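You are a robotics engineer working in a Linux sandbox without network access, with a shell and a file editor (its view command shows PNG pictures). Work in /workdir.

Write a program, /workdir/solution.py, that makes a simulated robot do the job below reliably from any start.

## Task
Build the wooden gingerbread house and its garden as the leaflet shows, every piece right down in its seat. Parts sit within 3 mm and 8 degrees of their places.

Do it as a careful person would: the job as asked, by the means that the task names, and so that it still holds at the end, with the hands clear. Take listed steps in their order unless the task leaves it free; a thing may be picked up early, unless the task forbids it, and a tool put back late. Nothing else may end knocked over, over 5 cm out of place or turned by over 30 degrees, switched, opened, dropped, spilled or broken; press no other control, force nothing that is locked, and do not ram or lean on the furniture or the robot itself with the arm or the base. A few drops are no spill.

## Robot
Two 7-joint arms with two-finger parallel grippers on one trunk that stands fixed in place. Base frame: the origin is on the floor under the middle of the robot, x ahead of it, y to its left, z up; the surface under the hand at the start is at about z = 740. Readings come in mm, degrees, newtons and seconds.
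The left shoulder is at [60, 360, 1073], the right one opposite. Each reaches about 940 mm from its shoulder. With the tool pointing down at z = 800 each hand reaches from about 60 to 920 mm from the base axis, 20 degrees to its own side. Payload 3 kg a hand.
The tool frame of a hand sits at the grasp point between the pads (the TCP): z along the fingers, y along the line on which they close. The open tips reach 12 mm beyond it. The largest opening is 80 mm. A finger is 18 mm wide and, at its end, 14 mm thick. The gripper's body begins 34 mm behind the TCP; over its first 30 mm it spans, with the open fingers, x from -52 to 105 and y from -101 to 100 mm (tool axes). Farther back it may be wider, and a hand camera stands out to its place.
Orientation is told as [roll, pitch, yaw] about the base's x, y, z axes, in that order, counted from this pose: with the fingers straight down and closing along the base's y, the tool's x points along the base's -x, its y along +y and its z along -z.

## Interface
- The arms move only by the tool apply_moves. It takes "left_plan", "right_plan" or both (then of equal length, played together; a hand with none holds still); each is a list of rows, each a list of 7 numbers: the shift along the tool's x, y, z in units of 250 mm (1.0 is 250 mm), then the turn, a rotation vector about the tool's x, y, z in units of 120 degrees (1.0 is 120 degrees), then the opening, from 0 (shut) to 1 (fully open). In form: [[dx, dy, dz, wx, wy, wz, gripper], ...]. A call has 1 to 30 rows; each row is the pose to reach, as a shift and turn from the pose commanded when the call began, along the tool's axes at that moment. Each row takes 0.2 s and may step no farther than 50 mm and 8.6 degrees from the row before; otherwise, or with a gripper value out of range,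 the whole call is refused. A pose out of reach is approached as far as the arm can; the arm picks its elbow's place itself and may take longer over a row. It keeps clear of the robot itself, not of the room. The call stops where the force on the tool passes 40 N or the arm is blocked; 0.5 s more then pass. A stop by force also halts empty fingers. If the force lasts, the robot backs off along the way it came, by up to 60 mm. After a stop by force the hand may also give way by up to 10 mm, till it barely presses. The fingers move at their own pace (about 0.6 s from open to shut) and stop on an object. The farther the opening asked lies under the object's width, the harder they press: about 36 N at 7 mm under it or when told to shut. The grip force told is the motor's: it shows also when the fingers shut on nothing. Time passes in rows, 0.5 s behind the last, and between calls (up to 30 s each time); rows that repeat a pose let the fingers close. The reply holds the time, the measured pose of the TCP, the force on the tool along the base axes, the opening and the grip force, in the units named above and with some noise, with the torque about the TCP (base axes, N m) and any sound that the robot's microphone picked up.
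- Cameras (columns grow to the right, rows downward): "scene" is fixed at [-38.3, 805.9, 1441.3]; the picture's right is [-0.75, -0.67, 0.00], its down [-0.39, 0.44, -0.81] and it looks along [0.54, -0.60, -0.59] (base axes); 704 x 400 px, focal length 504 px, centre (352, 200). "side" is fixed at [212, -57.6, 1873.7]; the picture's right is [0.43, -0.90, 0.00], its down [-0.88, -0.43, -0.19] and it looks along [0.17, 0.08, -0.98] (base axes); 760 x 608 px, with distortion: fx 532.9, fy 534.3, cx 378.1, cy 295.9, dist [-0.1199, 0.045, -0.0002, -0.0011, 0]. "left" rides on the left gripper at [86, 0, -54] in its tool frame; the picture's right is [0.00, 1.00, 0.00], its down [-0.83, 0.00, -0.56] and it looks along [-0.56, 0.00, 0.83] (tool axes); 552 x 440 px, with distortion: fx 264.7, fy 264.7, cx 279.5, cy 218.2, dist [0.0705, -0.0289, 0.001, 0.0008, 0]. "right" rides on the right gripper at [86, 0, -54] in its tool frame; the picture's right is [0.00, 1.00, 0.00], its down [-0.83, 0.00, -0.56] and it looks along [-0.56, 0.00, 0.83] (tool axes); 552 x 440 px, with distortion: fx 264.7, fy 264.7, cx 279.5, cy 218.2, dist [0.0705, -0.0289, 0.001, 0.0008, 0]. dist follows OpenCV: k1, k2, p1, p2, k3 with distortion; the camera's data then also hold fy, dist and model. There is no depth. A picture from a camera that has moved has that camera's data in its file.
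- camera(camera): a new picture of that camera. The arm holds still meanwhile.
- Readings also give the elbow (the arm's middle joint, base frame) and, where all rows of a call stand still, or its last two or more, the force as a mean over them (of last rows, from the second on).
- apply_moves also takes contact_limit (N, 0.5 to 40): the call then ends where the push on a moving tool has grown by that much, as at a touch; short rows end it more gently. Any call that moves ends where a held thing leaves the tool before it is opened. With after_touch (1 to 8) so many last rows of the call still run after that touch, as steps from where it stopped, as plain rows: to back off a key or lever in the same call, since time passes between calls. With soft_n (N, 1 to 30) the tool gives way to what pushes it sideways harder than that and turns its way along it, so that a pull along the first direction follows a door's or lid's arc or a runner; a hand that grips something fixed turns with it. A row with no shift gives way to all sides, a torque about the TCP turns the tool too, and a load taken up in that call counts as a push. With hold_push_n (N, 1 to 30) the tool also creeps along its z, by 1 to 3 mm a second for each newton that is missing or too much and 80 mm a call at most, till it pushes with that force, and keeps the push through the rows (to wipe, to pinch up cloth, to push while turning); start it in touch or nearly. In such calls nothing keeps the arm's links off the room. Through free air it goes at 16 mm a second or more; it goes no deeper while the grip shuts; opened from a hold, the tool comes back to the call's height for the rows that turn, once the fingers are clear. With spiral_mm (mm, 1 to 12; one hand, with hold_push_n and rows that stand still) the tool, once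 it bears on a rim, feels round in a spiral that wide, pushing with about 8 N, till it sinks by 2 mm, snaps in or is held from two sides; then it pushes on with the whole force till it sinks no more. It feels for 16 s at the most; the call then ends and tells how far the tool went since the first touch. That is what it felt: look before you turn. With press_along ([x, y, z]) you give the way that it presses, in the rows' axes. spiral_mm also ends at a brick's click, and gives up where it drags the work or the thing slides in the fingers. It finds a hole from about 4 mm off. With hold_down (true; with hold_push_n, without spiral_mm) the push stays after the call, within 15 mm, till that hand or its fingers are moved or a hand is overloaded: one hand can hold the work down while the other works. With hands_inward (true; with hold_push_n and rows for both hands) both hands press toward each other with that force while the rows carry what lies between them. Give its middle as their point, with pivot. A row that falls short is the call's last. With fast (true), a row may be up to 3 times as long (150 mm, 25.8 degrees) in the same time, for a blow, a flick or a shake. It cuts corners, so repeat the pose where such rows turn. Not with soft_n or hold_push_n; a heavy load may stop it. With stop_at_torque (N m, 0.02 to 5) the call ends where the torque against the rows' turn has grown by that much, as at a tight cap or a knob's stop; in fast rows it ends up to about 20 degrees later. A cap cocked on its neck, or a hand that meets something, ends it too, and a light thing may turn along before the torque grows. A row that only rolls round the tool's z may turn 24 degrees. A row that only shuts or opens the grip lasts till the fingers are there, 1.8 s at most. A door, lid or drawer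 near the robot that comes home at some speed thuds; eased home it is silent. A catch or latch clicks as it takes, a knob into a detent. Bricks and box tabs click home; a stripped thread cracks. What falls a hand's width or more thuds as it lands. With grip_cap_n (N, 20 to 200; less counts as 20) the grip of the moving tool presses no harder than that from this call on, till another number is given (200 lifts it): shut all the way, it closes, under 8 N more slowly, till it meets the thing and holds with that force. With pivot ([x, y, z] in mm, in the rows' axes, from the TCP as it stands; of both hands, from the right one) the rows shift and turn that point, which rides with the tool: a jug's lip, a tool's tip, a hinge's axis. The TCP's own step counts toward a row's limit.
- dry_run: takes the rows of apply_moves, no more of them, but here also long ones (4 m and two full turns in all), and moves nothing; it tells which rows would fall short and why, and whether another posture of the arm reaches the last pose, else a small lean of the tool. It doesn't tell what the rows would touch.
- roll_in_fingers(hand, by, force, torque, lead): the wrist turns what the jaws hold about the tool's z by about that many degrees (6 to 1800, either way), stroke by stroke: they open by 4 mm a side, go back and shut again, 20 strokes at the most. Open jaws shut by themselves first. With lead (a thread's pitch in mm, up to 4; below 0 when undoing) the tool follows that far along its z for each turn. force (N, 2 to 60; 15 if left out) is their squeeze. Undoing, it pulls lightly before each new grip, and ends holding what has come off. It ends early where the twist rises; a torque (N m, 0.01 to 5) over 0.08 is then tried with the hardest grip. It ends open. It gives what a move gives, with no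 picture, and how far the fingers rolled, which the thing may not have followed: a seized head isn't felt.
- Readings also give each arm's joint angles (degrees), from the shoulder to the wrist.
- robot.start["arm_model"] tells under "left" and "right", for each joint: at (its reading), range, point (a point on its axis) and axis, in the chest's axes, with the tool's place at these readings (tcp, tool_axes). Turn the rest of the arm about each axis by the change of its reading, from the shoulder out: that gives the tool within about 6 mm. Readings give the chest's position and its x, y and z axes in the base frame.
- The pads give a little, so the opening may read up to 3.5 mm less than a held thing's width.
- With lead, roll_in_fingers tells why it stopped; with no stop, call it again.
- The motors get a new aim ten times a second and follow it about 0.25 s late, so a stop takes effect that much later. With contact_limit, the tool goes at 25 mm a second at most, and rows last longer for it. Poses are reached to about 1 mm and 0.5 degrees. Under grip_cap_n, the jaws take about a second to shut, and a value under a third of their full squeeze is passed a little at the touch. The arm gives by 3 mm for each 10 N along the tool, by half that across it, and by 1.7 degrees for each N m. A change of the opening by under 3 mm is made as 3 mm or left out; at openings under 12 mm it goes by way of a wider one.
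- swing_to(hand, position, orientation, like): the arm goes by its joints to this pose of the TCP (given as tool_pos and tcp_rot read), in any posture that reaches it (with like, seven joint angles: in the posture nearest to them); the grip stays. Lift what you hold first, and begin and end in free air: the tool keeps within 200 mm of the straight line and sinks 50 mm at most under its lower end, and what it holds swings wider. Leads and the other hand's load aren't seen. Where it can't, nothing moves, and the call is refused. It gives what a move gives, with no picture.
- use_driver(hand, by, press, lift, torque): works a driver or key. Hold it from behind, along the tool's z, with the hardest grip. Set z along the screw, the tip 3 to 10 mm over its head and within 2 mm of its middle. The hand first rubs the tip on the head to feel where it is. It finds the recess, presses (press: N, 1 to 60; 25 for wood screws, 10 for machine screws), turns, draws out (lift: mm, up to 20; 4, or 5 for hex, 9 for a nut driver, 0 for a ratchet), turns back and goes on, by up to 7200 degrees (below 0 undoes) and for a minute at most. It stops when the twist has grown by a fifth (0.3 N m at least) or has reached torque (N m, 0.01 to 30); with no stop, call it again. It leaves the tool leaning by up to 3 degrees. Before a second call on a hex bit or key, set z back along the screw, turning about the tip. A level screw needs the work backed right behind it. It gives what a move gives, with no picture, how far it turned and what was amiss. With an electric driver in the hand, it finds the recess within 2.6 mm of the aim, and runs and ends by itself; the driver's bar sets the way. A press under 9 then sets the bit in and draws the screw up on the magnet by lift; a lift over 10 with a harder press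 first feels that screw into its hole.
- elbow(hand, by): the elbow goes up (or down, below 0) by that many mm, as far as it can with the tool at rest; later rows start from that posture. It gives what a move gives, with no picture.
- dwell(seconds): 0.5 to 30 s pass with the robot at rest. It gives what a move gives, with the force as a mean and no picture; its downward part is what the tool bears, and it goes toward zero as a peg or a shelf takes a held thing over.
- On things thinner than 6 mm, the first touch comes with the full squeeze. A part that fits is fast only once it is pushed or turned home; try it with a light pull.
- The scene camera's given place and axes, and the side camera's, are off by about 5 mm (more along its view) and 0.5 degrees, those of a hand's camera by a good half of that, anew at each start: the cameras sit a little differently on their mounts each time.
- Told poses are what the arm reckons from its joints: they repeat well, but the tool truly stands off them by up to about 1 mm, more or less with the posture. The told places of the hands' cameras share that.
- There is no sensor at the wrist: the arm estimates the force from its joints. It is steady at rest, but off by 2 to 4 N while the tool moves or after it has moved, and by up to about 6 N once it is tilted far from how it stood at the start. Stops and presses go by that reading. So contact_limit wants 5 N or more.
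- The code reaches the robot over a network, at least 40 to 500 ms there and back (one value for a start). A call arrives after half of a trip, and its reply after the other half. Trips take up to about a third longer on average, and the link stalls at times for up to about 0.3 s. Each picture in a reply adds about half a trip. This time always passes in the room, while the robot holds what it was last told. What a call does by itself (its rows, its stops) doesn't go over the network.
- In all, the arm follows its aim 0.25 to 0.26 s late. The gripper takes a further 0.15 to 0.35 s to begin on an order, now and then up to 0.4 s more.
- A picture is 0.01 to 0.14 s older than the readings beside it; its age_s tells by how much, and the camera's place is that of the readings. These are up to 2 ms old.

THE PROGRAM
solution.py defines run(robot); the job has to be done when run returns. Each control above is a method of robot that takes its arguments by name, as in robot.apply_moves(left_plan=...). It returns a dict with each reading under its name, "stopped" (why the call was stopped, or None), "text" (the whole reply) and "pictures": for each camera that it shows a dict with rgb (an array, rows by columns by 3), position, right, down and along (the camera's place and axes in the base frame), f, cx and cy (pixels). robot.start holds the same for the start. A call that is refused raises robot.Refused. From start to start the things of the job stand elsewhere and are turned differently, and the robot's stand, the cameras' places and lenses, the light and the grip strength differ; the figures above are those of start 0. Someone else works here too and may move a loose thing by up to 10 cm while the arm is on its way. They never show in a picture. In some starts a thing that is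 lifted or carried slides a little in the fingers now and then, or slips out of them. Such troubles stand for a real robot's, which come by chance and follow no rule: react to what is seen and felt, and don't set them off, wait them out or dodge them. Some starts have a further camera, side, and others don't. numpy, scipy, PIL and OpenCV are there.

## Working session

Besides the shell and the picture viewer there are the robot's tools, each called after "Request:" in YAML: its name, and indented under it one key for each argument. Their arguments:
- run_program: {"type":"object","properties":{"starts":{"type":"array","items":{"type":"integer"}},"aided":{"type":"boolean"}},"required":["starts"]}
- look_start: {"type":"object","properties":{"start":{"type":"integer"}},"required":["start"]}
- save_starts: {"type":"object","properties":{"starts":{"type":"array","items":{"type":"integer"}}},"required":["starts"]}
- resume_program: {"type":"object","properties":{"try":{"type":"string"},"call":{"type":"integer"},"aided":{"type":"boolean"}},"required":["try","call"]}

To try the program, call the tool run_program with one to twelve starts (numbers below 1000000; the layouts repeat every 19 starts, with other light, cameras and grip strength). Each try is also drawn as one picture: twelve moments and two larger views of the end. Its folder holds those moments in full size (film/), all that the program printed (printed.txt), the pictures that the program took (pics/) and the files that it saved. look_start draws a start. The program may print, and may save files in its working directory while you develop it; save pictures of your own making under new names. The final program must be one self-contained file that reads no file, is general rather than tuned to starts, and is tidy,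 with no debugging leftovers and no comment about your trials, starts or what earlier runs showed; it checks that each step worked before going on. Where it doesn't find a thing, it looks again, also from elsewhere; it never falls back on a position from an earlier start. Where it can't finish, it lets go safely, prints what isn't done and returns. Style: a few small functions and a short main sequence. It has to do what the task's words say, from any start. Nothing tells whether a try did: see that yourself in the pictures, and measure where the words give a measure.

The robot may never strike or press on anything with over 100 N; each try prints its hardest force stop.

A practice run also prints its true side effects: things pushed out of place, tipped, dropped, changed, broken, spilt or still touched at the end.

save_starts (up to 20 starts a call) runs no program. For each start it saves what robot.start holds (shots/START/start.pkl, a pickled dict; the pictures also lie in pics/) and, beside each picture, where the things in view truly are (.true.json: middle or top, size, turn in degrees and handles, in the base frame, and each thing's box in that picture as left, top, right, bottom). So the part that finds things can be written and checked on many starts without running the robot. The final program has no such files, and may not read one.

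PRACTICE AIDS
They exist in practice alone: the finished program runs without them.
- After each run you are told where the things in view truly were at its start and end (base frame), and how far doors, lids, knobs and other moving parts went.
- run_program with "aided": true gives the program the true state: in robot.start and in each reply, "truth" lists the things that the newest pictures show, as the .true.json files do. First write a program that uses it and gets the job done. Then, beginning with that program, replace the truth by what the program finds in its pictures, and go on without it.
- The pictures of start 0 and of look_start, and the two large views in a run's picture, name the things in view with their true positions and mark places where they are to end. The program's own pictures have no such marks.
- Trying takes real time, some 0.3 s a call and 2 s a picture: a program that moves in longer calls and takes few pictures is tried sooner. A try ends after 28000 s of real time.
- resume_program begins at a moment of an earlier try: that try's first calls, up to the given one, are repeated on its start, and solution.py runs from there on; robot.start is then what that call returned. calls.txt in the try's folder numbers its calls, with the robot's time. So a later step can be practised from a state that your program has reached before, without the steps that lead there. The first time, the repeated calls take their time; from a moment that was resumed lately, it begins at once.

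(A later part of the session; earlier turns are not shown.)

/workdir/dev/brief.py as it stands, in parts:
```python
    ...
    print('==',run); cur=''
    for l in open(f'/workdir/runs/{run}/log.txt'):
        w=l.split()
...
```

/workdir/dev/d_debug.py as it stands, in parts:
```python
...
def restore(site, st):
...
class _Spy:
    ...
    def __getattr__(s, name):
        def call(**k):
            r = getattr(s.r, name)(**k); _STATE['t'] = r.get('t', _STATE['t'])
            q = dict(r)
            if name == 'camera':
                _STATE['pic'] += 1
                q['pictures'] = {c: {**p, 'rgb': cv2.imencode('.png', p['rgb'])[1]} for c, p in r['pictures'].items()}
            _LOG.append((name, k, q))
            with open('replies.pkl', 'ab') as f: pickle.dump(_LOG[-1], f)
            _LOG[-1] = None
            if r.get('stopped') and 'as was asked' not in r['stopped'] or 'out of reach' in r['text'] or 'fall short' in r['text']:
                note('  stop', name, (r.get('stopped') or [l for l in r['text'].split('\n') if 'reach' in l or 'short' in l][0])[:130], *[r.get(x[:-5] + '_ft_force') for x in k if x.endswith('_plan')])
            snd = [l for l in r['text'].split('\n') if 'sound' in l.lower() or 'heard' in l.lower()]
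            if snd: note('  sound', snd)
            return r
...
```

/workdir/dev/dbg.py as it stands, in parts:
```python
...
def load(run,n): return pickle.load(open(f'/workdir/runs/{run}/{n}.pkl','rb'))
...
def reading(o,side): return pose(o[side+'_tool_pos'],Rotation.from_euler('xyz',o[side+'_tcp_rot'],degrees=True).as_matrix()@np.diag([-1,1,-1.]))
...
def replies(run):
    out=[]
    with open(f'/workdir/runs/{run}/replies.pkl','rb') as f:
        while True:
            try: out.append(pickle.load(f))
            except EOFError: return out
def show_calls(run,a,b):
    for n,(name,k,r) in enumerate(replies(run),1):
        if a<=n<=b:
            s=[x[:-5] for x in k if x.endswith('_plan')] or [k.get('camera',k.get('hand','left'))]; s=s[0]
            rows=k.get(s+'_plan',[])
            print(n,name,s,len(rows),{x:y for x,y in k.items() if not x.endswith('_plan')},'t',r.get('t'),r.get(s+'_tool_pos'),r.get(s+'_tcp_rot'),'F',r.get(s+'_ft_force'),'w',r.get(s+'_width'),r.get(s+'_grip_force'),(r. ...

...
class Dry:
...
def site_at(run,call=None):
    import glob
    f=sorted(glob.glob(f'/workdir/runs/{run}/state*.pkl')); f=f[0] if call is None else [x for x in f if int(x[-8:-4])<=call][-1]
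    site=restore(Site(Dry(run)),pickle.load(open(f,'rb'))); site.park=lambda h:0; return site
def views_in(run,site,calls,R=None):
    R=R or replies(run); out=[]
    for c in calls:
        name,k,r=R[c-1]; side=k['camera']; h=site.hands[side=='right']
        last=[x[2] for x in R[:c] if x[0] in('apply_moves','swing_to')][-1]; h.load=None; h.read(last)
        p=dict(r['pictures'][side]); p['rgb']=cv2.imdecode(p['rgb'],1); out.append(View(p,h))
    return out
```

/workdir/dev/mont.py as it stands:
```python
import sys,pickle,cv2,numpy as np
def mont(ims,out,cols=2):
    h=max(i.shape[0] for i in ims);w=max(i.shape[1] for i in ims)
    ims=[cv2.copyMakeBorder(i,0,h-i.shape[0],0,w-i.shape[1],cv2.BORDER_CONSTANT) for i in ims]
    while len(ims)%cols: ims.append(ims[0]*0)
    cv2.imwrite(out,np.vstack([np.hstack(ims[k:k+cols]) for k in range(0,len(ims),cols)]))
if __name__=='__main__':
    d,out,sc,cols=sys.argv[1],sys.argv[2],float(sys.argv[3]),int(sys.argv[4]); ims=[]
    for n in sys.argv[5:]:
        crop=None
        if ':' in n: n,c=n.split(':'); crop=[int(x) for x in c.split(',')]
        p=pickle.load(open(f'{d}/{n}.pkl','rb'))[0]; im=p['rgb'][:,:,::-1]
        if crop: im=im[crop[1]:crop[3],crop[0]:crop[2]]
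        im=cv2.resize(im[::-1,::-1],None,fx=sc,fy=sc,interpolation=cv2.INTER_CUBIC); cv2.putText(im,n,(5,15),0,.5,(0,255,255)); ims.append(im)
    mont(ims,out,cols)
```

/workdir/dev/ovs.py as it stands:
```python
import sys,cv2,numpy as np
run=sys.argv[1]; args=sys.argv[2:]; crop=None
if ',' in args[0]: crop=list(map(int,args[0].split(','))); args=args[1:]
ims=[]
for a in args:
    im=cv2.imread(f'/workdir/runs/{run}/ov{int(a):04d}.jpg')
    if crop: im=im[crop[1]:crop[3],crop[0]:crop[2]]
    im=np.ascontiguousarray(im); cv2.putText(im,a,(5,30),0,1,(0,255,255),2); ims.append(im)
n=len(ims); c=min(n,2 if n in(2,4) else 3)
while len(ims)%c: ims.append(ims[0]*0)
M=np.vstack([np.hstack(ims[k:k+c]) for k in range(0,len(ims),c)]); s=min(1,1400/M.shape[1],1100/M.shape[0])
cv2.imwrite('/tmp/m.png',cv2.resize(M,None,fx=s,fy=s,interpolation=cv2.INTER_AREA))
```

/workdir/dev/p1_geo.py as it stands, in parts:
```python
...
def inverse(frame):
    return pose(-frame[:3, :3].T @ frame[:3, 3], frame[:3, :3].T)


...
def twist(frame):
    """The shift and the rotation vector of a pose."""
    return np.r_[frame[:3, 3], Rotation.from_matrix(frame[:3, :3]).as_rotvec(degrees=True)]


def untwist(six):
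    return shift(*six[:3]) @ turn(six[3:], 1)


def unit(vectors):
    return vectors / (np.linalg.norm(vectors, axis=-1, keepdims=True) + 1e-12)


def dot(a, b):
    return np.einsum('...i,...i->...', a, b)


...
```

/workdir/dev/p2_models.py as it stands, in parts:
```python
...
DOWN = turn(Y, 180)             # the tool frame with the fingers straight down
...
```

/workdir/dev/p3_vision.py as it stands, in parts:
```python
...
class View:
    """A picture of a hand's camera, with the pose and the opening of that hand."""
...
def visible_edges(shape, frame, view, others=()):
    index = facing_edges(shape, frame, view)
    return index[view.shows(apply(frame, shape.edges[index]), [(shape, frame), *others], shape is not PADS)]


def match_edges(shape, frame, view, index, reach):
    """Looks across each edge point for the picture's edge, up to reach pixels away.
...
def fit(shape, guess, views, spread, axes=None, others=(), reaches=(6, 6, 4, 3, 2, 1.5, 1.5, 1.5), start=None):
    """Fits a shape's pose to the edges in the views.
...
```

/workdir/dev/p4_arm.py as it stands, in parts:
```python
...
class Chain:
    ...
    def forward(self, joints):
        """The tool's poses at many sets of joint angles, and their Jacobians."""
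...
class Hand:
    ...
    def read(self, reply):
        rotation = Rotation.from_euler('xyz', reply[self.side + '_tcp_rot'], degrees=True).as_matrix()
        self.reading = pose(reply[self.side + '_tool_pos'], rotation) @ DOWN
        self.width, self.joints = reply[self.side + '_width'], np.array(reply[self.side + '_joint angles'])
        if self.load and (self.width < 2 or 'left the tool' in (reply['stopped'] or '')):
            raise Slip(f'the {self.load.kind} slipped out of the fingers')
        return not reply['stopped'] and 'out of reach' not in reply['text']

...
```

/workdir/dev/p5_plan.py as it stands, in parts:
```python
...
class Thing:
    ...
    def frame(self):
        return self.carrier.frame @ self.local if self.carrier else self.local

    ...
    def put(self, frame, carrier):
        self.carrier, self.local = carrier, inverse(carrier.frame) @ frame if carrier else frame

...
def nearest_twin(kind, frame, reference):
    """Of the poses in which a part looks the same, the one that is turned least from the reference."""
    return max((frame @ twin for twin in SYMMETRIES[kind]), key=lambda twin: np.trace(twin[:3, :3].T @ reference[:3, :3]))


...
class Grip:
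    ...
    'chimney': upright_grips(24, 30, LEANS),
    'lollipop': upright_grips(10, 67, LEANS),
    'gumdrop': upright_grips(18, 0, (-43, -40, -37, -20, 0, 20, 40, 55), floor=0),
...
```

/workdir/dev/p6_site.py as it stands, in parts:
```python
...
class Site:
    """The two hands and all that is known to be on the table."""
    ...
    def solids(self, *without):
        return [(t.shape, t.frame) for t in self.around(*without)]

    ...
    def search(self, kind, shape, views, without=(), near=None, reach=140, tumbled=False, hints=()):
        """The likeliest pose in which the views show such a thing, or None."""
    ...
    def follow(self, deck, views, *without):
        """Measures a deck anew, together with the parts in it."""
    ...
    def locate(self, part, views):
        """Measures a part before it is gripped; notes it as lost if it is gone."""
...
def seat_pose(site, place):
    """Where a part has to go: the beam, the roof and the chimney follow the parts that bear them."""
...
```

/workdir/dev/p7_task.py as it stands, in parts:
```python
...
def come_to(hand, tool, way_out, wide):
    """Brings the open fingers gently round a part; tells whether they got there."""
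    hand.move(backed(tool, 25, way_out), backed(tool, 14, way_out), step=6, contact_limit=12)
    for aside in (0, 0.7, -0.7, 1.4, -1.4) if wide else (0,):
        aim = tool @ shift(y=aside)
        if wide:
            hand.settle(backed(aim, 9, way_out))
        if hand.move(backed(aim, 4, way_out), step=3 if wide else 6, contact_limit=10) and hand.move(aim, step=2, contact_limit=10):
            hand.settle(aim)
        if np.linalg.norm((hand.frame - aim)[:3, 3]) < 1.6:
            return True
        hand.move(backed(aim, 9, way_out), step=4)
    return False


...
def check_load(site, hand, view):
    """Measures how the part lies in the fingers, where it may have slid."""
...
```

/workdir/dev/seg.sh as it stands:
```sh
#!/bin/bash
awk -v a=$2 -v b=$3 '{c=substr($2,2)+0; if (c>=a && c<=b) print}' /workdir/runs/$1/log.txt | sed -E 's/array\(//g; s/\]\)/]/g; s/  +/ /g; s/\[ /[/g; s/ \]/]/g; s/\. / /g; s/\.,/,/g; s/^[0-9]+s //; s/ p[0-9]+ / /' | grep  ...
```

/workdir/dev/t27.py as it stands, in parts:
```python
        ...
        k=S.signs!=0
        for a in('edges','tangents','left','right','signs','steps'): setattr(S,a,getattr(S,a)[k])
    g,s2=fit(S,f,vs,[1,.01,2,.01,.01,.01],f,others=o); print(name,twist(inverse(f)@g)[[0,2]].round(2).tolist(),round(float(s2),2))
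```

View /tmp/m.png

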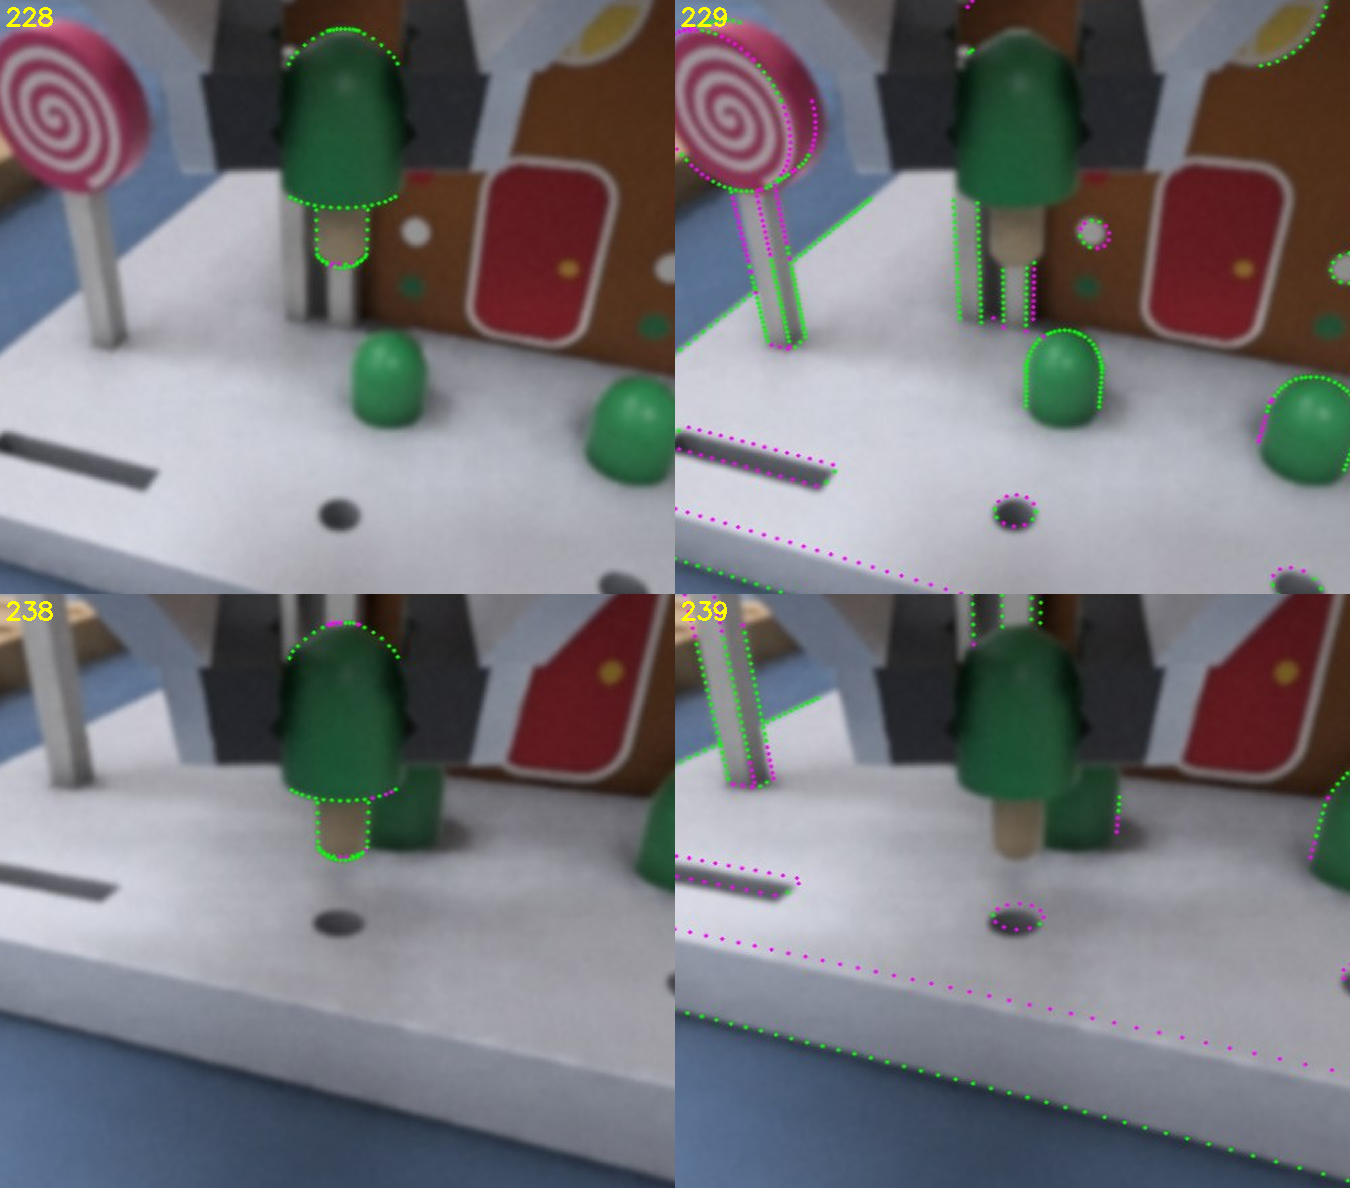

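```bash
cd /workdir/dev; export OMP_NUM_THREADS=1; cat > t31.py <<'E'
from dbg import *
run,a,b=sys.argv[1],int(sys.argv[2]),int(sys.argv[3]); R=replies(run); st=load(run,'start')
prev={s:reading(st,s) for s in('left','right')}
for n,(name,k,r) in enumerate(R,1):
    if name not in('apply_moves','swing_to'): continue
    for s in prev:
        now=reading(r,s)
        if a<=n<=b and s+'_plan' in k:
            row=np.array(k[s+'_plan'][-1][:6])*[250,250,250,120,120,120]
            asked=prev[s][:3,:3]@row[:3]; got=(now-prev[s])[:3,3]
            print(n,len(k[s+'_plan']),'asked',asked,'miss',got-asked,'rot miss',(twist(inverse(prev[s])@now)-row)[3:],r[s+'_ft_force'],'STOP' if r['stopped'] else '')
        prev[s]=now
E
python t31.py 011_start4 819 845
```

```text
820 3 asked [ -0.49   0.27 -42.98] miss [0.99 0.03 1.08] rot miss [-0.12  0.01 -0.34] [-2.0, 0.0, 0.9] 
822 2 asked [-1.11 -0.18 -9.8 ] miss [-0.29 -0.92 -1.2 ] rot miss [ 0.04  0.21 -0.31] [-2.7, -1.0, 1.1] 
823 1 asked [0.3  0.91 1.2 ] miss [-0.2   0.49  0.  ] rot miss [0.07 0.01 0.39] [-3.5, -1.2, 0.0] 
824 1 asked [ 0.21 -0.48 -0.  ] miss [ 0.39 -0.42  1.1 ] rot miss [-0.45 -0.29 -0.08] [-4.8, 0.6, -0.6] 
825 1 asked [-0.4   0.41 -1.1 ] miss [-0.    0.59 -0.9 ] rot miss [ 0.39  0.01 -0.  ] [-1.6, -1.4, -0.8] 
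826 1 asked [ 0.   -0.59  0.9 ] miss [ 0.4  -1.01  0.5 ] rot miss [-0.03  0.01  0.39] [-2.7, -0.2, -0.5] 
827 6 asked [-0.02  0.   -9.  ] miss [-0.58  1.4   5.4 ] rot miss [ 0.16 -0.1  -0.08] [-3.7, -0.2, -0.3] STOP
828 1 asked [ 0.01 -0.    4.1 ] miss [ 0.09 -0.9  -0.6 ] rot miss [-0.16  0.1   0.08] [-1.5, 0.3, 0.3] 
829 1 asked [0.12 0.52 8.6 ] miss [-0.02 -0.52  0.4 ] rot miss [-0.06  0.21 -0.31] [-1.8, 1.2, -0.9] 
831 2 asked [-0.11  0.68 -9.79] miss [-0.99  0.42  0.29] rot miss [ 0.25 -0.28 -0.16] [-2.5, -0.9, 0.3] 
832 1 asked [ 0.99 -0.42 -0.29] miss [ 1.01 -0.18  0.19] rot miss [-0.2   0.22  0.15] [-1.2, -1.6, -1.1] 
833 1 asked [-1.    0.18 -0.19] miss [-0.4   0.02 -1.01] rot miss [-0.2   0.12  0.15] [-2.8, 0.0, 0.2] 
834 1 asked [ 0.4  -0.02  1.01] miss [-0.3   0.12  0.39] rot miss [ 0.11  0.12 -0.24] [-1.5, -0.7, -0.7] 
835 7 asked [-0.02 -0.01 -9.  ] miss [-0.78  0.61  4.9 ] rot miss [0. 0. 0.] [-3.6, -0.7, 0.6] STOP
836 1 asked [0.01 0.   4.71] miss [ 1.09 -0.   -0.41] rot miss [0. 0. 0.] [-1.5, 0.5, -1.4] 
837 1 asked [ 0.01 -0.72  8.41] miss [ 0.19 -0.48  0.19] rot miss [ 0.22 -0.48 -0.  ] [-1.5, 0.5, 0.0] 
839 2 asked [-1.3   0.67 -9.38] miss [-0.6   0.33  0.38] rot miss [-0.29  0.05  0.25] [-1.5, 0.5, -0.4] 
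840 1 asked [ 0.62 -0.34 -0.39] miss [ 0.78 -0.26 -0.51] rot miss [ 0.12  0.05 -0.14] [-3.1, 2.7, -0.8] 
841 1 asked [-0.79  0.26  0.51] miss [-0.61  0.34  0.59] rot miss [ 0.12  0.05 -0.14] [-3.1, 0.4, -1.0] 
842 1 asked [ 0.61 -0.34 -0.59] miss [-0.01 -0.76 -0.91] rot miss [-0.29  0.05  0.25] [-0.9, -1.5, 0.3] 
843 1 asked [0.02 0.76 0.91] miss [0.28 0.64 0.29] rot miss [ 0.02  0.05 -0.14] [-1.6, -0.4, 0.5] 
844 7 asked [-0.01 -0.01 -9.  ] miss [ 0.11 -0.09  5.6 ] rot miss [0. 0. 0.] [-3.4, 1.3, 1.3] STOP
845 1 asked [0.   0.   4.11] miss [-0.1   0.1  -0.11] rot miss [0. 0. 0.] [-2.9, 0.8, -1.5] 
```

```bash
cd /workdir/dev; export OMP_NUM_THREADS=1; cat > t32.py <<'E'
from dbg import *
rows=[]
for run in ('011_start3','011_start4','011_start5','010_start3'):
    R=[(n,k,{x:y for x,y in r.items() if x!='pictures'}) for n,k,r in replies(run)]; site=Site(Dry(run)); st=load(run,'start')
    for h in site.hands:
        s=h.side; prev=reading(st,s); q0=np.array(st[s+'_joint angles']); seq=[]
        for n,(name,k,r) in enumerate(R,1):
            if name=='swing_to' and k['hand']==s or name=='apply_moves' and s+'_plan' in k:
                now=reading(r,s); q=np.array(r[s+'_joint angles'])
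                if name=='apply_moves':
                    row=np.array(k[s+'_plan'][-1][:6])*[250,250,250,120,120,120]
                    miss=np.r_[now[:3,3]-(prev@untwist(row))[:3,3],Rotation.from_matrix(now[:3,:3]@(prev@untwist(row))[:3,:3].T).as_rotvec(degrees=True)]
                    rows.append(dict(run=run,n=n,s=s,asked=prev[:3,:3]@row[:3],arot=prev[:3,:3]@row[3:],miss=miss,dq=q-q0,J=h.chain.forward(q[None])[1][0],stop=bool(r['stopped']) or 'out of reach' in r['text'],rows=len(k[s+'_plan']),cl=k.get('contact_limit')))
                prev,q0=now,q
pickle.dump(rows,open('/tmp/track.pkl','wb'))
ok=[(a,b) for a,b in zip(rows,rows[1:]) if not a['stop'] and not b['stop'] and a['s']==b['s'] and a['run']==b['run']]
sm=[b for a,b in ok if 0.2<np.linalg.norm(b['asked'])<2.5]
A=np.array([b['asked'] for b in sm]); G=A+np.array([b['miss'][:3] for b in sm]); print(len(sm),'gain',(A*G).sum(0)/(A*A).sum(0),'miss rms',(G-A).std(0))
z=[b for a,b in ok if np.linalg.norm(b['asked'])<0.05]; print('zero',len(z),np.array([b['miss'] for b in z]).std(0))
for lo,hi in((2.5,12),(12,60)):
    d=[b for a,b in ok if lo<np.linalg.norm(b['asked'])<hi and b['asked'][2]<-.9*np.linalg.norm(b['asked']) and a['asked'][2]<-3 and np.linalg.norm(a['asked'])<70]; print('down after down',lo,hi,len(d),np.array([b['miss'] for b in d]).std(0))
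# regression on joint direction changes
X_=[];Y_=[]
for a,b in ok:
    if np.linalg.norm(b['asked'])<70 and np.linalg.norm(a['asked'])<70 and np.linalg.norm(b['arot'])<3:
        J=b['J']; da,db=[np.linalg.pinv(J)@np.r_[c['asked'],4*c['arot']] for c in(a,b)]
        if min(np.linalg.norm(a['asked']),np.linalg.norm(b['asked']))>.3:
            X_.append(J*(np.sign(db)-np.sign(da))); Y_.append(b['miss']*[1,1,1,4,4,4])
X_=np.concatenate(X_);Y_=np.concatenate(Y_); c=np.linalg.lstsq(X_,Y_,rcond=None)[0]; print(len(Y_),np.round(c*100,1),Y_.std(),(Y_-X_@c).std())
E
python t32.py
```

```text
810 gain [1.33 1.4  1.29] miss rms [0.43 0.45 0.49]
zero 97 [0.18 0.21 0.36 0.13 0.12 0.15]
down after down 2.5 12 245 [0.42 0.42 1.19 0.18 0.17 0.18]
down after down 12 60 102 [0.41 0.4  0.91 0.15 0.23 0.21]
10596 [ 0.5 -0.7  0.  -0.2  1.6  0.4  0.9] 0.7065702973526661 0.704288243592569
```

```bash
cd /workdir/dev; export OMP_NUM_THREADS=1; cat > t33.py <<'E'
from dbg import *
rows=pickle.load(open('/tmp/track.pkl','rb'))
good=lambda b: not b['stop'] and np.linalg.norm(b['asked'])<50 and np.linalg.norm(b['arot'])<3 and np.linalg.norm(b['asked'])>.05
for lag in (1,2,3,4,5):
    v=[np.sum([b['miss'] for b in rows[i:i+lag]],0) for i in range(1,len(rows)-lag) if all(good(b) and b['s']==rows[i]['s'] for b in rows[i:i+lag]) and not rows[i-1]['stop']]
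    print(lag,len(v),np.std(v,0),np.mean(v,0))
# dependence on direction of this move and the one before
A=[];M=[]
for a,b in zip(rows,rows[1:]):
    if good(a) and good(b) and a['s']==b['s']: A.append(np.r_[unit(b['asked']),unit(a['asked']),a['miss'][:3]]); M.append(b['miss'][:3])
A=np.array(A);M=np.array(M); c=np.linalg.lstsq(A,M,rcond=None)[0]; print(c.T,M.std(0),(M-A@c).std(0))
for cl in(False,True):
  for lo,hi in((0.05,1),(1,3),(3,8),(8,15),(15,50)):
    d=[b for a,b in zip(rows,rows[1:]) if good(b) and not a['stop'] and lo<np.linalg.norm(b['asked'])<hi and bool(b['cl'])==cl]
    if d: print(cl,lo,hi,len(d),np.std([b['miss'] for b in d],0),np.mean([b['miss'][:3]@unit(b['asked']) for b in d]).round(2))
E
python t33.py
```

```text
1 2000 [0.44 0.44 0.91 0.18 0.18 0.18] [ 0.01  0.   -0.    0.    0.   -0.  ]
2 1576 [0.49 0.48 0.99 0.22 0.21 0.22] [ 0.02  0.01 -0.01 -0.   -0.   -0.  ]
3 1183 [0.49 0.48 0.96 0.22 0.22 0.22] [ 0.06  0.01  0.09 -0.01 -0.   -0.  ]
4 927 [0.49 0.47 1.03 0.22 0.21 0.22] [ 0.07  0.01  0.1  -0.01 -0.   -0.01]
5 695 [0.5  0.49 1.13 0.23 0.21 0.22] [ 0.09  0.02  0.14 -0.   -0.01 -0.02]
[[ 0.01 -0.06 -0.1   0.23 -0.01 -0.04 -0.44 -0.05 -0.03]
 [-0.   -0.01  0.01  0.    0.18  0.   -0.04 -0.46 -0.01]
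 [ 0.01  0.01 -0.31 -0.01  0.05  0.03  0.01 -0.03 -0.42]] [0.45 0.44 0.83] [0.39 0.39 0.74]
False 0.05 1 640 [0.42 0.43 0.42 0.2  0.19 0.2 ] 0.23
False 1 3 183 [0.45 0.49 0.66 0.19 0.2  0.2 ] 0.44
False 3 8 26 [0.45 0.38 0.36 0.2  0.2  0.2 ] -0.16
False 8 15 365 [0.44 0.44 0.49 0.19 0.2  0.2 ] -0.05
False 15 50 276 [0.43 0.42 0.46 0.14 0.15 0.16] -0.11
True 3 8 113 [0.6  0.56 1.85 0.2  0.2  0.15] -0.97
True 8 15 256 [0.42 0.44 1.63 0.17 0.15 0.13] -0.77
True 15 50 141 [0.4  0.39 1.08 0.14 0.14 0.15] -0.38
```

```bash
cd /workdir/dev; export OMP_NUM_THREADS=1; cat > t34.py <<'E'
from dbg import *
rows=pickle.load(open('/tmp/track.pkl','rb'))
for lag in (1,4,8,12):
    v=[np.sum([b['miss'] for b in rows[i:i+lag]],0) for i in range(1,len(rows)-lag) if all(not b['stop'] and b['s']==rows[i]['s'] and b['rows']<22 and b['n']-a['n']<3 for a,b in zip(rows[i-1:],rows[i:i+lag])) and not rows[i-1]['stop'] and max(np.linalg.norm(b['asked']) for b in rows[i:i+lag])>150 and not rows[i+lag-1]['cl']]
    print(lag,len(v),1.48*np.median(np.abs(v),0))
def sub(shape,keep):
    s=copy.copy(shape)
    for n in('edges','tangents','left','right','signs','steps'): setattr(s,n,getattr(shape,n)[keep])
    return s
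for run in('011_start3','011_start4','011_start5'):
    R=replies(run); site=site_at(run); cams=[n for n,r in enumerate(R,1) if r[0]=='camera' and 22<n<46]
    for side in('left','right'):
        vs=[v for v in views_in(run,site,cams,R) if v.hand.side==side]
        for kind in('board','tray'):
            d=site.decks[kind]; sh=d.shape; oth=site.solids(d)+[(t.shape,t.frame) for t in site.things if t.carrier is d]
            f,share=fit(sub(sh,sh.signs!=0),d.frame,vs,[3,3,3,1,1,1],others=oth)
            out=[]
            for nm,keep in(('bottom',(sh.signs==0)&(sh.edges[:,2]<-17.9)),('top',(sh.signs==0)&(sh.edges[:,2]>-.1)),('holes',sh.signs!=0)):
                s=sub(sh,keep); o=[]
                for v in vs:
                    idx=visible_edges(s,f,v,oth)
                    if len(idx)>3:
                        p,ac,sc,off,st=match_edges(s,f,v,idx,2.5); sg=np.sign(dot(ac,(s.left+s.right)[idx])) if nm!='holes' else 1
                        o+=list((off*sg)[st>.5])
                out.append((nm,len(o),round(np.median(o),2)))
            print(run,side,kind,twist(inverse(d.frame)@f),round(share,2),out)
E
python t34.py | sed 's/np.float..//g'
```

```text
1 109 [0.74 0.63 0.85 0.16 0.19 0.2 ]
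4 168 [0.8  0.62 0.9  0.19 0.22 0.24]
8 206 [0.92 0.68 0.92 0.24 0.2  0.26]
12 171 [0.87 0.66 0.96 0.22 0.22 0.26]
011_start3 left board [ 0.01  0.09  0.01 -0.16  0.21 -0.08] 0.98 [('bottom', 0, (nan)), ('top', 1183, (-0.17)), ('holes', 800, (-0.15))]
011_start3 left tray [ 1.11 -0.24 -0.41  0.03 -0.06 -0.1 ] 0.71 [('bottom', 275, (0.64)), ('top', 501, (0.24)), ('holes', 81, (-0.08))]
011_start3 right board [ 0.19 -0.03  0.32 -0.14  0.05  0.03] 0.99 [('bottom', 0, (nan)), ('top', 1790, (-0.23)), ('holes', 1200, (-0.07))]
011_start3 right tray [ 0.24  0.05  0.35  0.18 -0.04 -0.07] 0.51 [('bottom', 385, (0.13)), ('top', 502, (0.3)), ('holes', 42, (0.05))]
011_start4 left board [ 0.   -0.01 -0.48 -0.03  0.01  0.03] 0.98 [('bottom', 0, (nan)), ('top', 1714, (0.19)), ('holes', 1200, (-0.36))]
011_start4 left tray [-0.05 -0.18  0.06 -0.01  0.04 -0.03] 0.62 [('bottom', 327, (0.01)), ('top', 704, (0.31)), ('holes', 163, (-0.2))]
011_start4 right board [-0.06  0.04  0.21 -0.12 -0.03 -0.02] 0.98 [('bottom', 79, (0.07)), ('top', 1180, (-0.01)), ('holes', 800, (-0.18))]
011_start4 right tray [ 0.05 -0.42  0.31 -0.02  0.15 -0.17] 0.62 [('bottom', 293, (0.1)), ('top', 395, (0.32)), ('holes', 75, (0.06))]
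011_start5 left board [-0.07  0.01  0.15 -0.02  0.03 -0.03] 0.99 [('bottom', 79, (-0.23)), ('top', 1486, (-0.07)), ('holes', 992, (-0.06))]
011_start5 left tray [ 0.01 -0.21  0.14  0.05 -0.72  0.05] 0.52 [('bottom', 333, (-0.73)), ('top', 428, (-0.59)), ('holes', 67, (0.04))]
011_start5 right board [ 0.2   0.13 -0.49 -0.09  0.13  0.02] 0.98 [('bottom', 0, (nan)), ('top', 1448, (0.19)), ('holes', 1000, (-0.37))]
011_start5 right tray [-0.11  0.4   0.11 -0.37 -0.3  -0.05] 0.54 [('bottom', 342, (-0.26)), ('top', 424, (-0.05)), ('holes', 55, (-0.11))]
numpy/_core/fromnumeric.py:3860: RuntimeWarning: Mean of empty slice.
  return _methods._mean(a, axis=axis, dtype=dtype,
numpy/_core/_methods.py:144: RuntimeWarning: invalid value encountered in scalar divide
  ret = ret.dtype.type(ret / rcount)
```

```bash
cd /workdir/dev; export OMP_NUM_THREADS=1; cat > mkbench.py <<'E'
from dbg import *
import re,glob
# collects simple pick-and-insert legs into /tmp/bench.pkl
out=[]
for run in sys.argv[1:]:
    R=replies(run); L=[l.split() for l in open(f'/workdir/runs/{run}/log.txt')]; L=[w for w in L if len(w)>3 and w[1][0]=='c' and w[1][1:].isdigit()]
    starts=[i for i,w in enumerate(L) if w[3]=='LEG']
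    for i,j in zip(starts,starts[1:]+[len(L)]):
        seg=L[i:j]; c=lambda w:int(w[1][1:]); g=[w for w in seg if w[3]=='gripped']; p=[w for w in seg if w[3]=='pushed']; l=[w for w in seg if w[3]=='left']
        if not(g and p and l) or seg[0][-1] not in('goal','hole'): continue
        side=seg[0][5]; txt=' '.join(seg[0]); six=np.array(re.search(r'\[(.*)\]',txt)[1].split(),float)
        play=float(seg[0][8]) if not seg[0][8].startswith('[') else .25
        def view(n):
            last=[x[2] for x in R[:n] if x[0] in('apply_moves','swing_to')][-1]; return R[n-1][2]['pictures'][side],{k:v for k,v in last.items() if k!='pictures'}
        cams=lambda a,b:[view(n) for n in range(a,b+1) if R[n-1][0]=='camera' and R[n-1][1]['camera']==side]
        f=[x for x in sorted(glob.glob(f'/workdir/runs/{run}/state*.pkl')) if int(x[-8:-4])<=c(seg[0])][-1]
        out.append(dict(run=run,call=c(seg[0]),kind=seg[0][4],side=side,grip=(untwist(six)@DOWN,float(seg[0][7]),0,play),state=pickle.load(open(f,'rb')),pick=cams(c(seg[0]),c(g[0])),gripped=R[c(g[0])-1][2],
                        sight=cams(c(g[0]),c(p[0])),first=R[c(p[0])-1][2],end=R[c(p[-1])-1][2],tries=len(p),after=cams(c(p[-1]),c(l[0]))))
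pickle.dump(out,open('/tmp/bench.pkl','wb')); print(len(out))
E
python mkbench.py 011_start3 011_start4 011_start5 010_start3 010_start4
cat > bench.py <<'E'
from dbg import *
B=pickle.load(open('/tmp/bench.pkl','rb'))
def setup(b):
    site=restore(Site(Dry(b['run'])),b['state']); h=site.hands[b['side']=='right']
    def mk(v):
        p=dict(v[0]); p['rgb']=cv2.imdecode(p['rgb'],1); h.read(v[1]); w=View(p,h); h.bias=inverse(h.offset@h.reading)@w.tool; return w
    grip=Grip(*b['grip']); h.read(b['gripped']); tool=h.frame
    part=min((t for t in site.things if t.kind==b['kind']),key=lambda t:np.linalg.norm((t.frame-tool@inverse(grip.frame))[:3,3]))
    part.put(nearest_twin(part.kind,part.frame,tool@inverse(grip.frame)),part.carrier)
    views=[]
    for v in b['pick']: views.append(mk(v)); site.locate(part,views)
    tool=part.frame@grip.frame; h.read(b['gripped']); grasp(h,part,grip,tool)
    h.read(b['end']); place=min((p for p in site.seats+site.stores if p.kind==part.kind),key=lambda p:np.linalg.norm((p.frame-part.frame)[:3,3]))
    return site,h,part,place,mk
def grasp(hand,part,grip,tool):
    error = twist(inverse(hand.frame) @ tool) * (1, 0, 1, *((0, 1, 0) if grip.play < 1 else (1, 1, 1)))
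    part.put(hand.frame @ untwist(error) @ inverse(grip.frame), hand); part.place, hand.load, hand.grip = None, part, grip
def error(b,site,h,part,place,seat=None):
    h.read(b['end']); s=seat_pose(site,place) if seat is None else seat; d=(part.frame-s)[:3,3]; ax=unit(np.cross(h.frame[:3,1],Z))
    return np.array([d@ax,d@h.frame[:3,1],d[2]])
E
cat > t35.py <<'E'
from bench import *
def sub(shape,keep):
    s=copy.copy(shape)
    for n in('edges','tangents','left','right','signs','steps'): setattr(s,n,getattr(shape,n)[keep])
    return s
E=[]
for b in B[int(sys.argv[1])::2]:
    if b['kind'] not in('post','gumdrop','fence','lollipop'): continue
    site,h,part,place,mk=setup(b); vs=[mk(v) for v in b['sight']][-2:]; d=place.carrier; d0=d.local.copy(); l0=part.local.copy(); res=[]
    for v in vs: site.follow(d,[v]) if (h.read(b['sight'][-2:][vs.index(v)][1]) or 1) else 0
    res.append(error(b,site,h,part,place)); d1=d.local.copy()
    sh=d.shape; near=sub(sh,(sh.signs!=0)&(np.linalg.norm(sh.edges-place.local[:3,3],axis=1)<45)); 
    def local(vs,spread):
        oth=site.solids(d,h)+[(t.shape,t.frame) for t in site.things if t.carrier is d]+[(part.shape,v.tool@part.local) for v in vs[-1:]]
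        d.local,share=fit(near,d1,vs,spread,place.frame*0+d1@place.local,oth,(3,3,2,1.5,1.5)); return error(b,site,h,part,place)
    res.append(local(vs,[1.5,1.5,1,.05,.05,.2])); d2=d.local.copy()
    for v in vs: h.read(b['sight'][-2:][vs.index(v)][1]); check_load(site,h,v)
    res.append(error(b,site,h,part,place)); d.local=d1; res.append(error(b,site,h,part,place))
    print(b['run'][2:],b['call'],b['kind'][:4],round(np.degrees(np.arcsin(h.frame[2,0]))),b['tries'],*[r.round(1) for r in res],flush=True); E.append(res)
print(np.sqrt(np.mean(np.square(E),0)))
E
python t35.py 0 > /tmp/a.txt 2>&1 & python t35.py 1 > /tmp/b.txt 2>&1; wait; echo "cols: pickpose+follow | pickpose+local | checked+local | checked+follow"; cat /tmp/a.txt /tmp/b.txt
```

```text
55
cols: pickpose+follow | pickpose+local | checked+local | checked+follow
1_start3 47 post 0 1 [ 0.8  0.1 -0.6] [ 0.7 -0.  -0.4] [ 0.5  0.1 -0.3] [ 0.6  0.2 -0.5]
1_start3 105 post 0 2 [ 0.8  0.4 -0.9] [ 0.5  0.6 -0.7] [-0.4  0.6  0.2] [-0.1  0.4 -0. ]
1_start3 464 loll -11 1 [ 0.6 -0.2 -0.1] [ 0.6 -0.5 -0.1] [-0.1 -0.3 -0.6] [-0.  -0.  -0.7]
1_start3 530 gumd -40 8 [ 0.2 -0.  -1.6] [-0.5 -0.1 -1.4] [-3.2 -0.  -0.2] [-2.5  0.1 -0.4]
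1_start3 640 gumd -39 1 [ 0.1  0.1 -0.6] [ 0.8 -0.1 -0.7] [0.6 0.2 0.2] [-0.1  0.4  0.2]
1_start4 76 post 0 1 [ 1.1 -0.1 -0.8] [ 1.   0.  -0.6] [ 0.2  0.1 -0.2] [ 0.3  0.  -0.3]
1_start4 128 post 0 1 [-0.3  0.1 -0.4] [-0.6  0.2 -0.3] [-0.   0.2 -0.3] [ 0.2  0.1 -0.4]
1_start4 516 gumd -38 2 [-0.4  0.7 -0.1] [ 0.6  0.  -0.5] [ 0.3  0.3 -0.2] [-0.8  1.   0.2]
1_start4 650 gumd -44 2 [ 0.  -0.5  0.8] [-0.1 -0.6  0.9] [-0.9 -0.5  0.7] [-0.8 -0.3  0.6]
1_start4 801 fenc 39 7 [ 2.2  0.1 -0.7] [ 0.7 -0.  -0.8] [-0.1  0.  -0.5] [ 1.4  0.1 -0.5]
1_start5 48 post -1 1 [ 0.6  0.1 -0.5] [ 0.   0.2 -0.4] [-0.1 -0.1 -0. ] [ 0.4 -0.2 -0.2]
1_start5 105 post -1 1 [ 0.7 -0.4 -0.3] [ 0.7 -0.1  0.2] [ 0.6 -0.2  0. ] [ 0.6 -0.5 -0.5]
0_start3 76 post 0 1 [ 0.5  0.6 -0.4] [ 0.5  0.6 -0.4] [ 0.2  0.3 -0.1] [ 0.2  0.2 -0.2]
0_start3 140 post 0 1 [ 0.8  0.5 -0.8] [ 0.7  0.6 -0.7] [ 0.4  0.  -0.2] [ 0.5 -0.1 -0.2]
0_start4 72 post -9 3 [ 0.3  0.5 -0.3] [-0.   0.6 -0.4] [ 0.4  0.5 -0.3] [ 0.7  0.5 -0.2]
0_start4 148 post 0 1 [ 0.   0.  -0.7] [ 0.  -0.  -0.7] [ 0.2 -0.2 -0.7] [ 0.2 -0.1 -0.6]
[[0.78 0.34 0.69]
 [0.58 0.38 0.65]
 [0.9  0.3  0.36]
 [0.84 0.35 0.39]]
1_start3 76 post 0 1 [-0.4  0.2 -1. ] [ 0.3  0.1 -0.6] [ 0.4  0.5 -0.5] [-0.4  0.7 -0.8]
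1_start3 140 post 0 1 [-0.1 -0.4 -0.3] [-0.  -0.4 -0.2] [ 0.2 -0.2 -0.1] [ 0.2 -0.1 -0.2]
1_start3 437 loll -10 1 [-0.6 -0.  -1.1] [-0.3  0.  -1.4] [ 0.  -0.  -1.3] [-0.3 -0.  -1. ]
1_start3 496 gumd -20 1 [ 0.6 -0.3 -0.5] [ 0.4 -0.2 -0.5] [ 0.4 -0.1 -0.4] [ 0.5 -0.2 -0.4]
1_start3 615 gumd 0 1 [-0.1  0.3 -0.4] [-0.3  0.4 -0.5] [-0.2  0.3 -0.5] [-0.1  0.2 -0.5]
1_start4 46 post -1 1 [ 0.5  0.1 -0.4] [ 0.2  0.1 -0.3] [-0.3  0.2 -0.1] [ 0.   0.2 -0.2]
1_start4 102 post 0 1 [-0.2  0.1  0.2] [-0.2 -0.   0.2] [ 0.3 -0.5 -0.2] [ 0.3 -0.4 -0.2]
1_start4 430 loll -9 1 [-0.8  0.2 -1.8] [-0.2 -0.5 -1.1] [ 0.6 -0.6 -0.9] [-0.   0.1 -1.6]
1_start4 554 gumd -40 4 [-0.2 -0.3 -0.6] [ 0.7  0.1 -0.7] [-0.6  0.1 -0.1] [-1.5 -0.2  0. ]
1_start4 691 gumd -22 8 [-1.6  0.6 -1.3] [-0.  -0.2 -1. ] [-0.6 -0.1 -0.2] [-2.2  0.7 -0.5]
1_start4 882 fenc 25 7 [ 2.1 -0.4 -2. ] [ 2.3 -0.1 -1.5] [ 1.7 -0.2 -0.8] [ 1.5 -0.4 -1.3]
1_start5 79 post -1 1 [ 0.3  0.7 -0.9] [ 0.1  0.3 -0.8] [-0.2 -0.1 -0.6] [ 0.   0.3 -0.7]
1_start5 128 post -1 1 [ 0.4  0.3 -0.6] [ 0.1 -0.  -0.3] [ 0.1 -0.3 -0.2] [ 0.4  0.  -0.5]
0_start3 47 post 0 1 [ 0.3 -0.  -0. ] [ 0.4 -0.1 -0.1] [-0.2  0.4 -0.1] [-0.3  0.4 -0.1]
0_start3 108 post 0 1 [-0.1  0.1 -0.3] [-0.1  0.1 -0.3] [-0.2  0.2 -0.1] [-0.2  0.2 -0.2]
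0_start4 120 post 0 1 [0.4 0.7 0. ] [0.3 0.6 0.1] [0.2 0.3 0.5] [0.2 0.4 0.4]
[[0.76 0.36 0.91]
 [0.65 0.27 0.73]
 [0.54 0.3  0.54]
 [0.79 0.34 0.7 ]]
```

```bash
cd /workdir/dev; ./seg.sh 011_start5 196 222 'follow'; ./seg.sh 011_start5 262 292 'follow'
```

```text
c199 gripped wall 5.2 [0.49 0.39 -0.25 -0.26 -0.24 0.03] 
c203 load wall [-0.02 0.09 0.01 -0.04 -0.02 0.09] 0.36 [-2.6 -0.04 7.3 -0 -3.69 -0.01] 0.79 #70
c204 LEG wall left 1.6 6 0.25 [28.25 0.04 88.82 -0.01 38.45 -0.01] goal 
c206 load wall [-0.02 -0 0.02 -0 0 0.01] 0.78 [-4.15 0.02 1.32 0 3.88 -0.01] 0.85 #72
c208 load wall [0 -0 0.02 -0.01 0.02 0.01] 0.79 [-0.58 -0 0.14 -0 1.12 0.] 0.79 #74
c213 poised wall [-0.08 0.62 72.94 0.1 0.01 0.17] 
c214 pushed wall False [-0.45 0.83 65.99 0.17 0.51 0.2] 
c217 load wall [0.04 0.02 0.05 -0.01 0.06 0.01] 0.79 [-3.74 0.03 1.12 0 4.48 -0.01] 0.85 #76
c220 poised wall [0.11 0.26 72.6 0.1 0.07 0.2] 
c221 pushed wall False [0.22 -0.52 65.6 0.09 0.47 0.2] 
c265 poised wall [-1.91 0.09 72.54 0.14 0.07 0.27] 
c266 pushed wall False [-1.71 0.66 66.08 -0.09 0.37 0.16] 
c268 TROUBLE the wall does not go in 
c270 LEG wall left 1.6 6 0.25 [28.42 0.04 88.7 -0 37.97 -0.02] goal 
c273 load wall [-0.01 0.03 0.13 -0.01 -0 0.01] 0.79 [-2.14 0.05 0.92 -0.01 1.72 0.01] 0.81 #90
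c275 load wall [-0.1 0.01 -0.05 0.01 -0.02 -0.01] 0.79 [-2.27 0.02 0.65 0.01 2 -0.02] 0.82 #92
c280 poised wall [0.3 0.14 72.88 -0.41 0.01 -0.11] 
c283 pushed wall True [0.97 -0.04 -5.51 -0.49 0.41 0.05] 
c287 refit wall [0.06 -0.51 0.75 -1.22 -0.11 0.94] 0.56 #95
c287 left wall 0.56 [0.06 -0.51 0.75 -1.22 -0.11 0.94] 
c288 LEG gable left 0.0 6 0.25 [0 0 108 0 -0 0.] goal 
```

```bash
cd /workdir/dev; python ovs.py 011_start5 70 72 76 95
```

```text
(no output)
```

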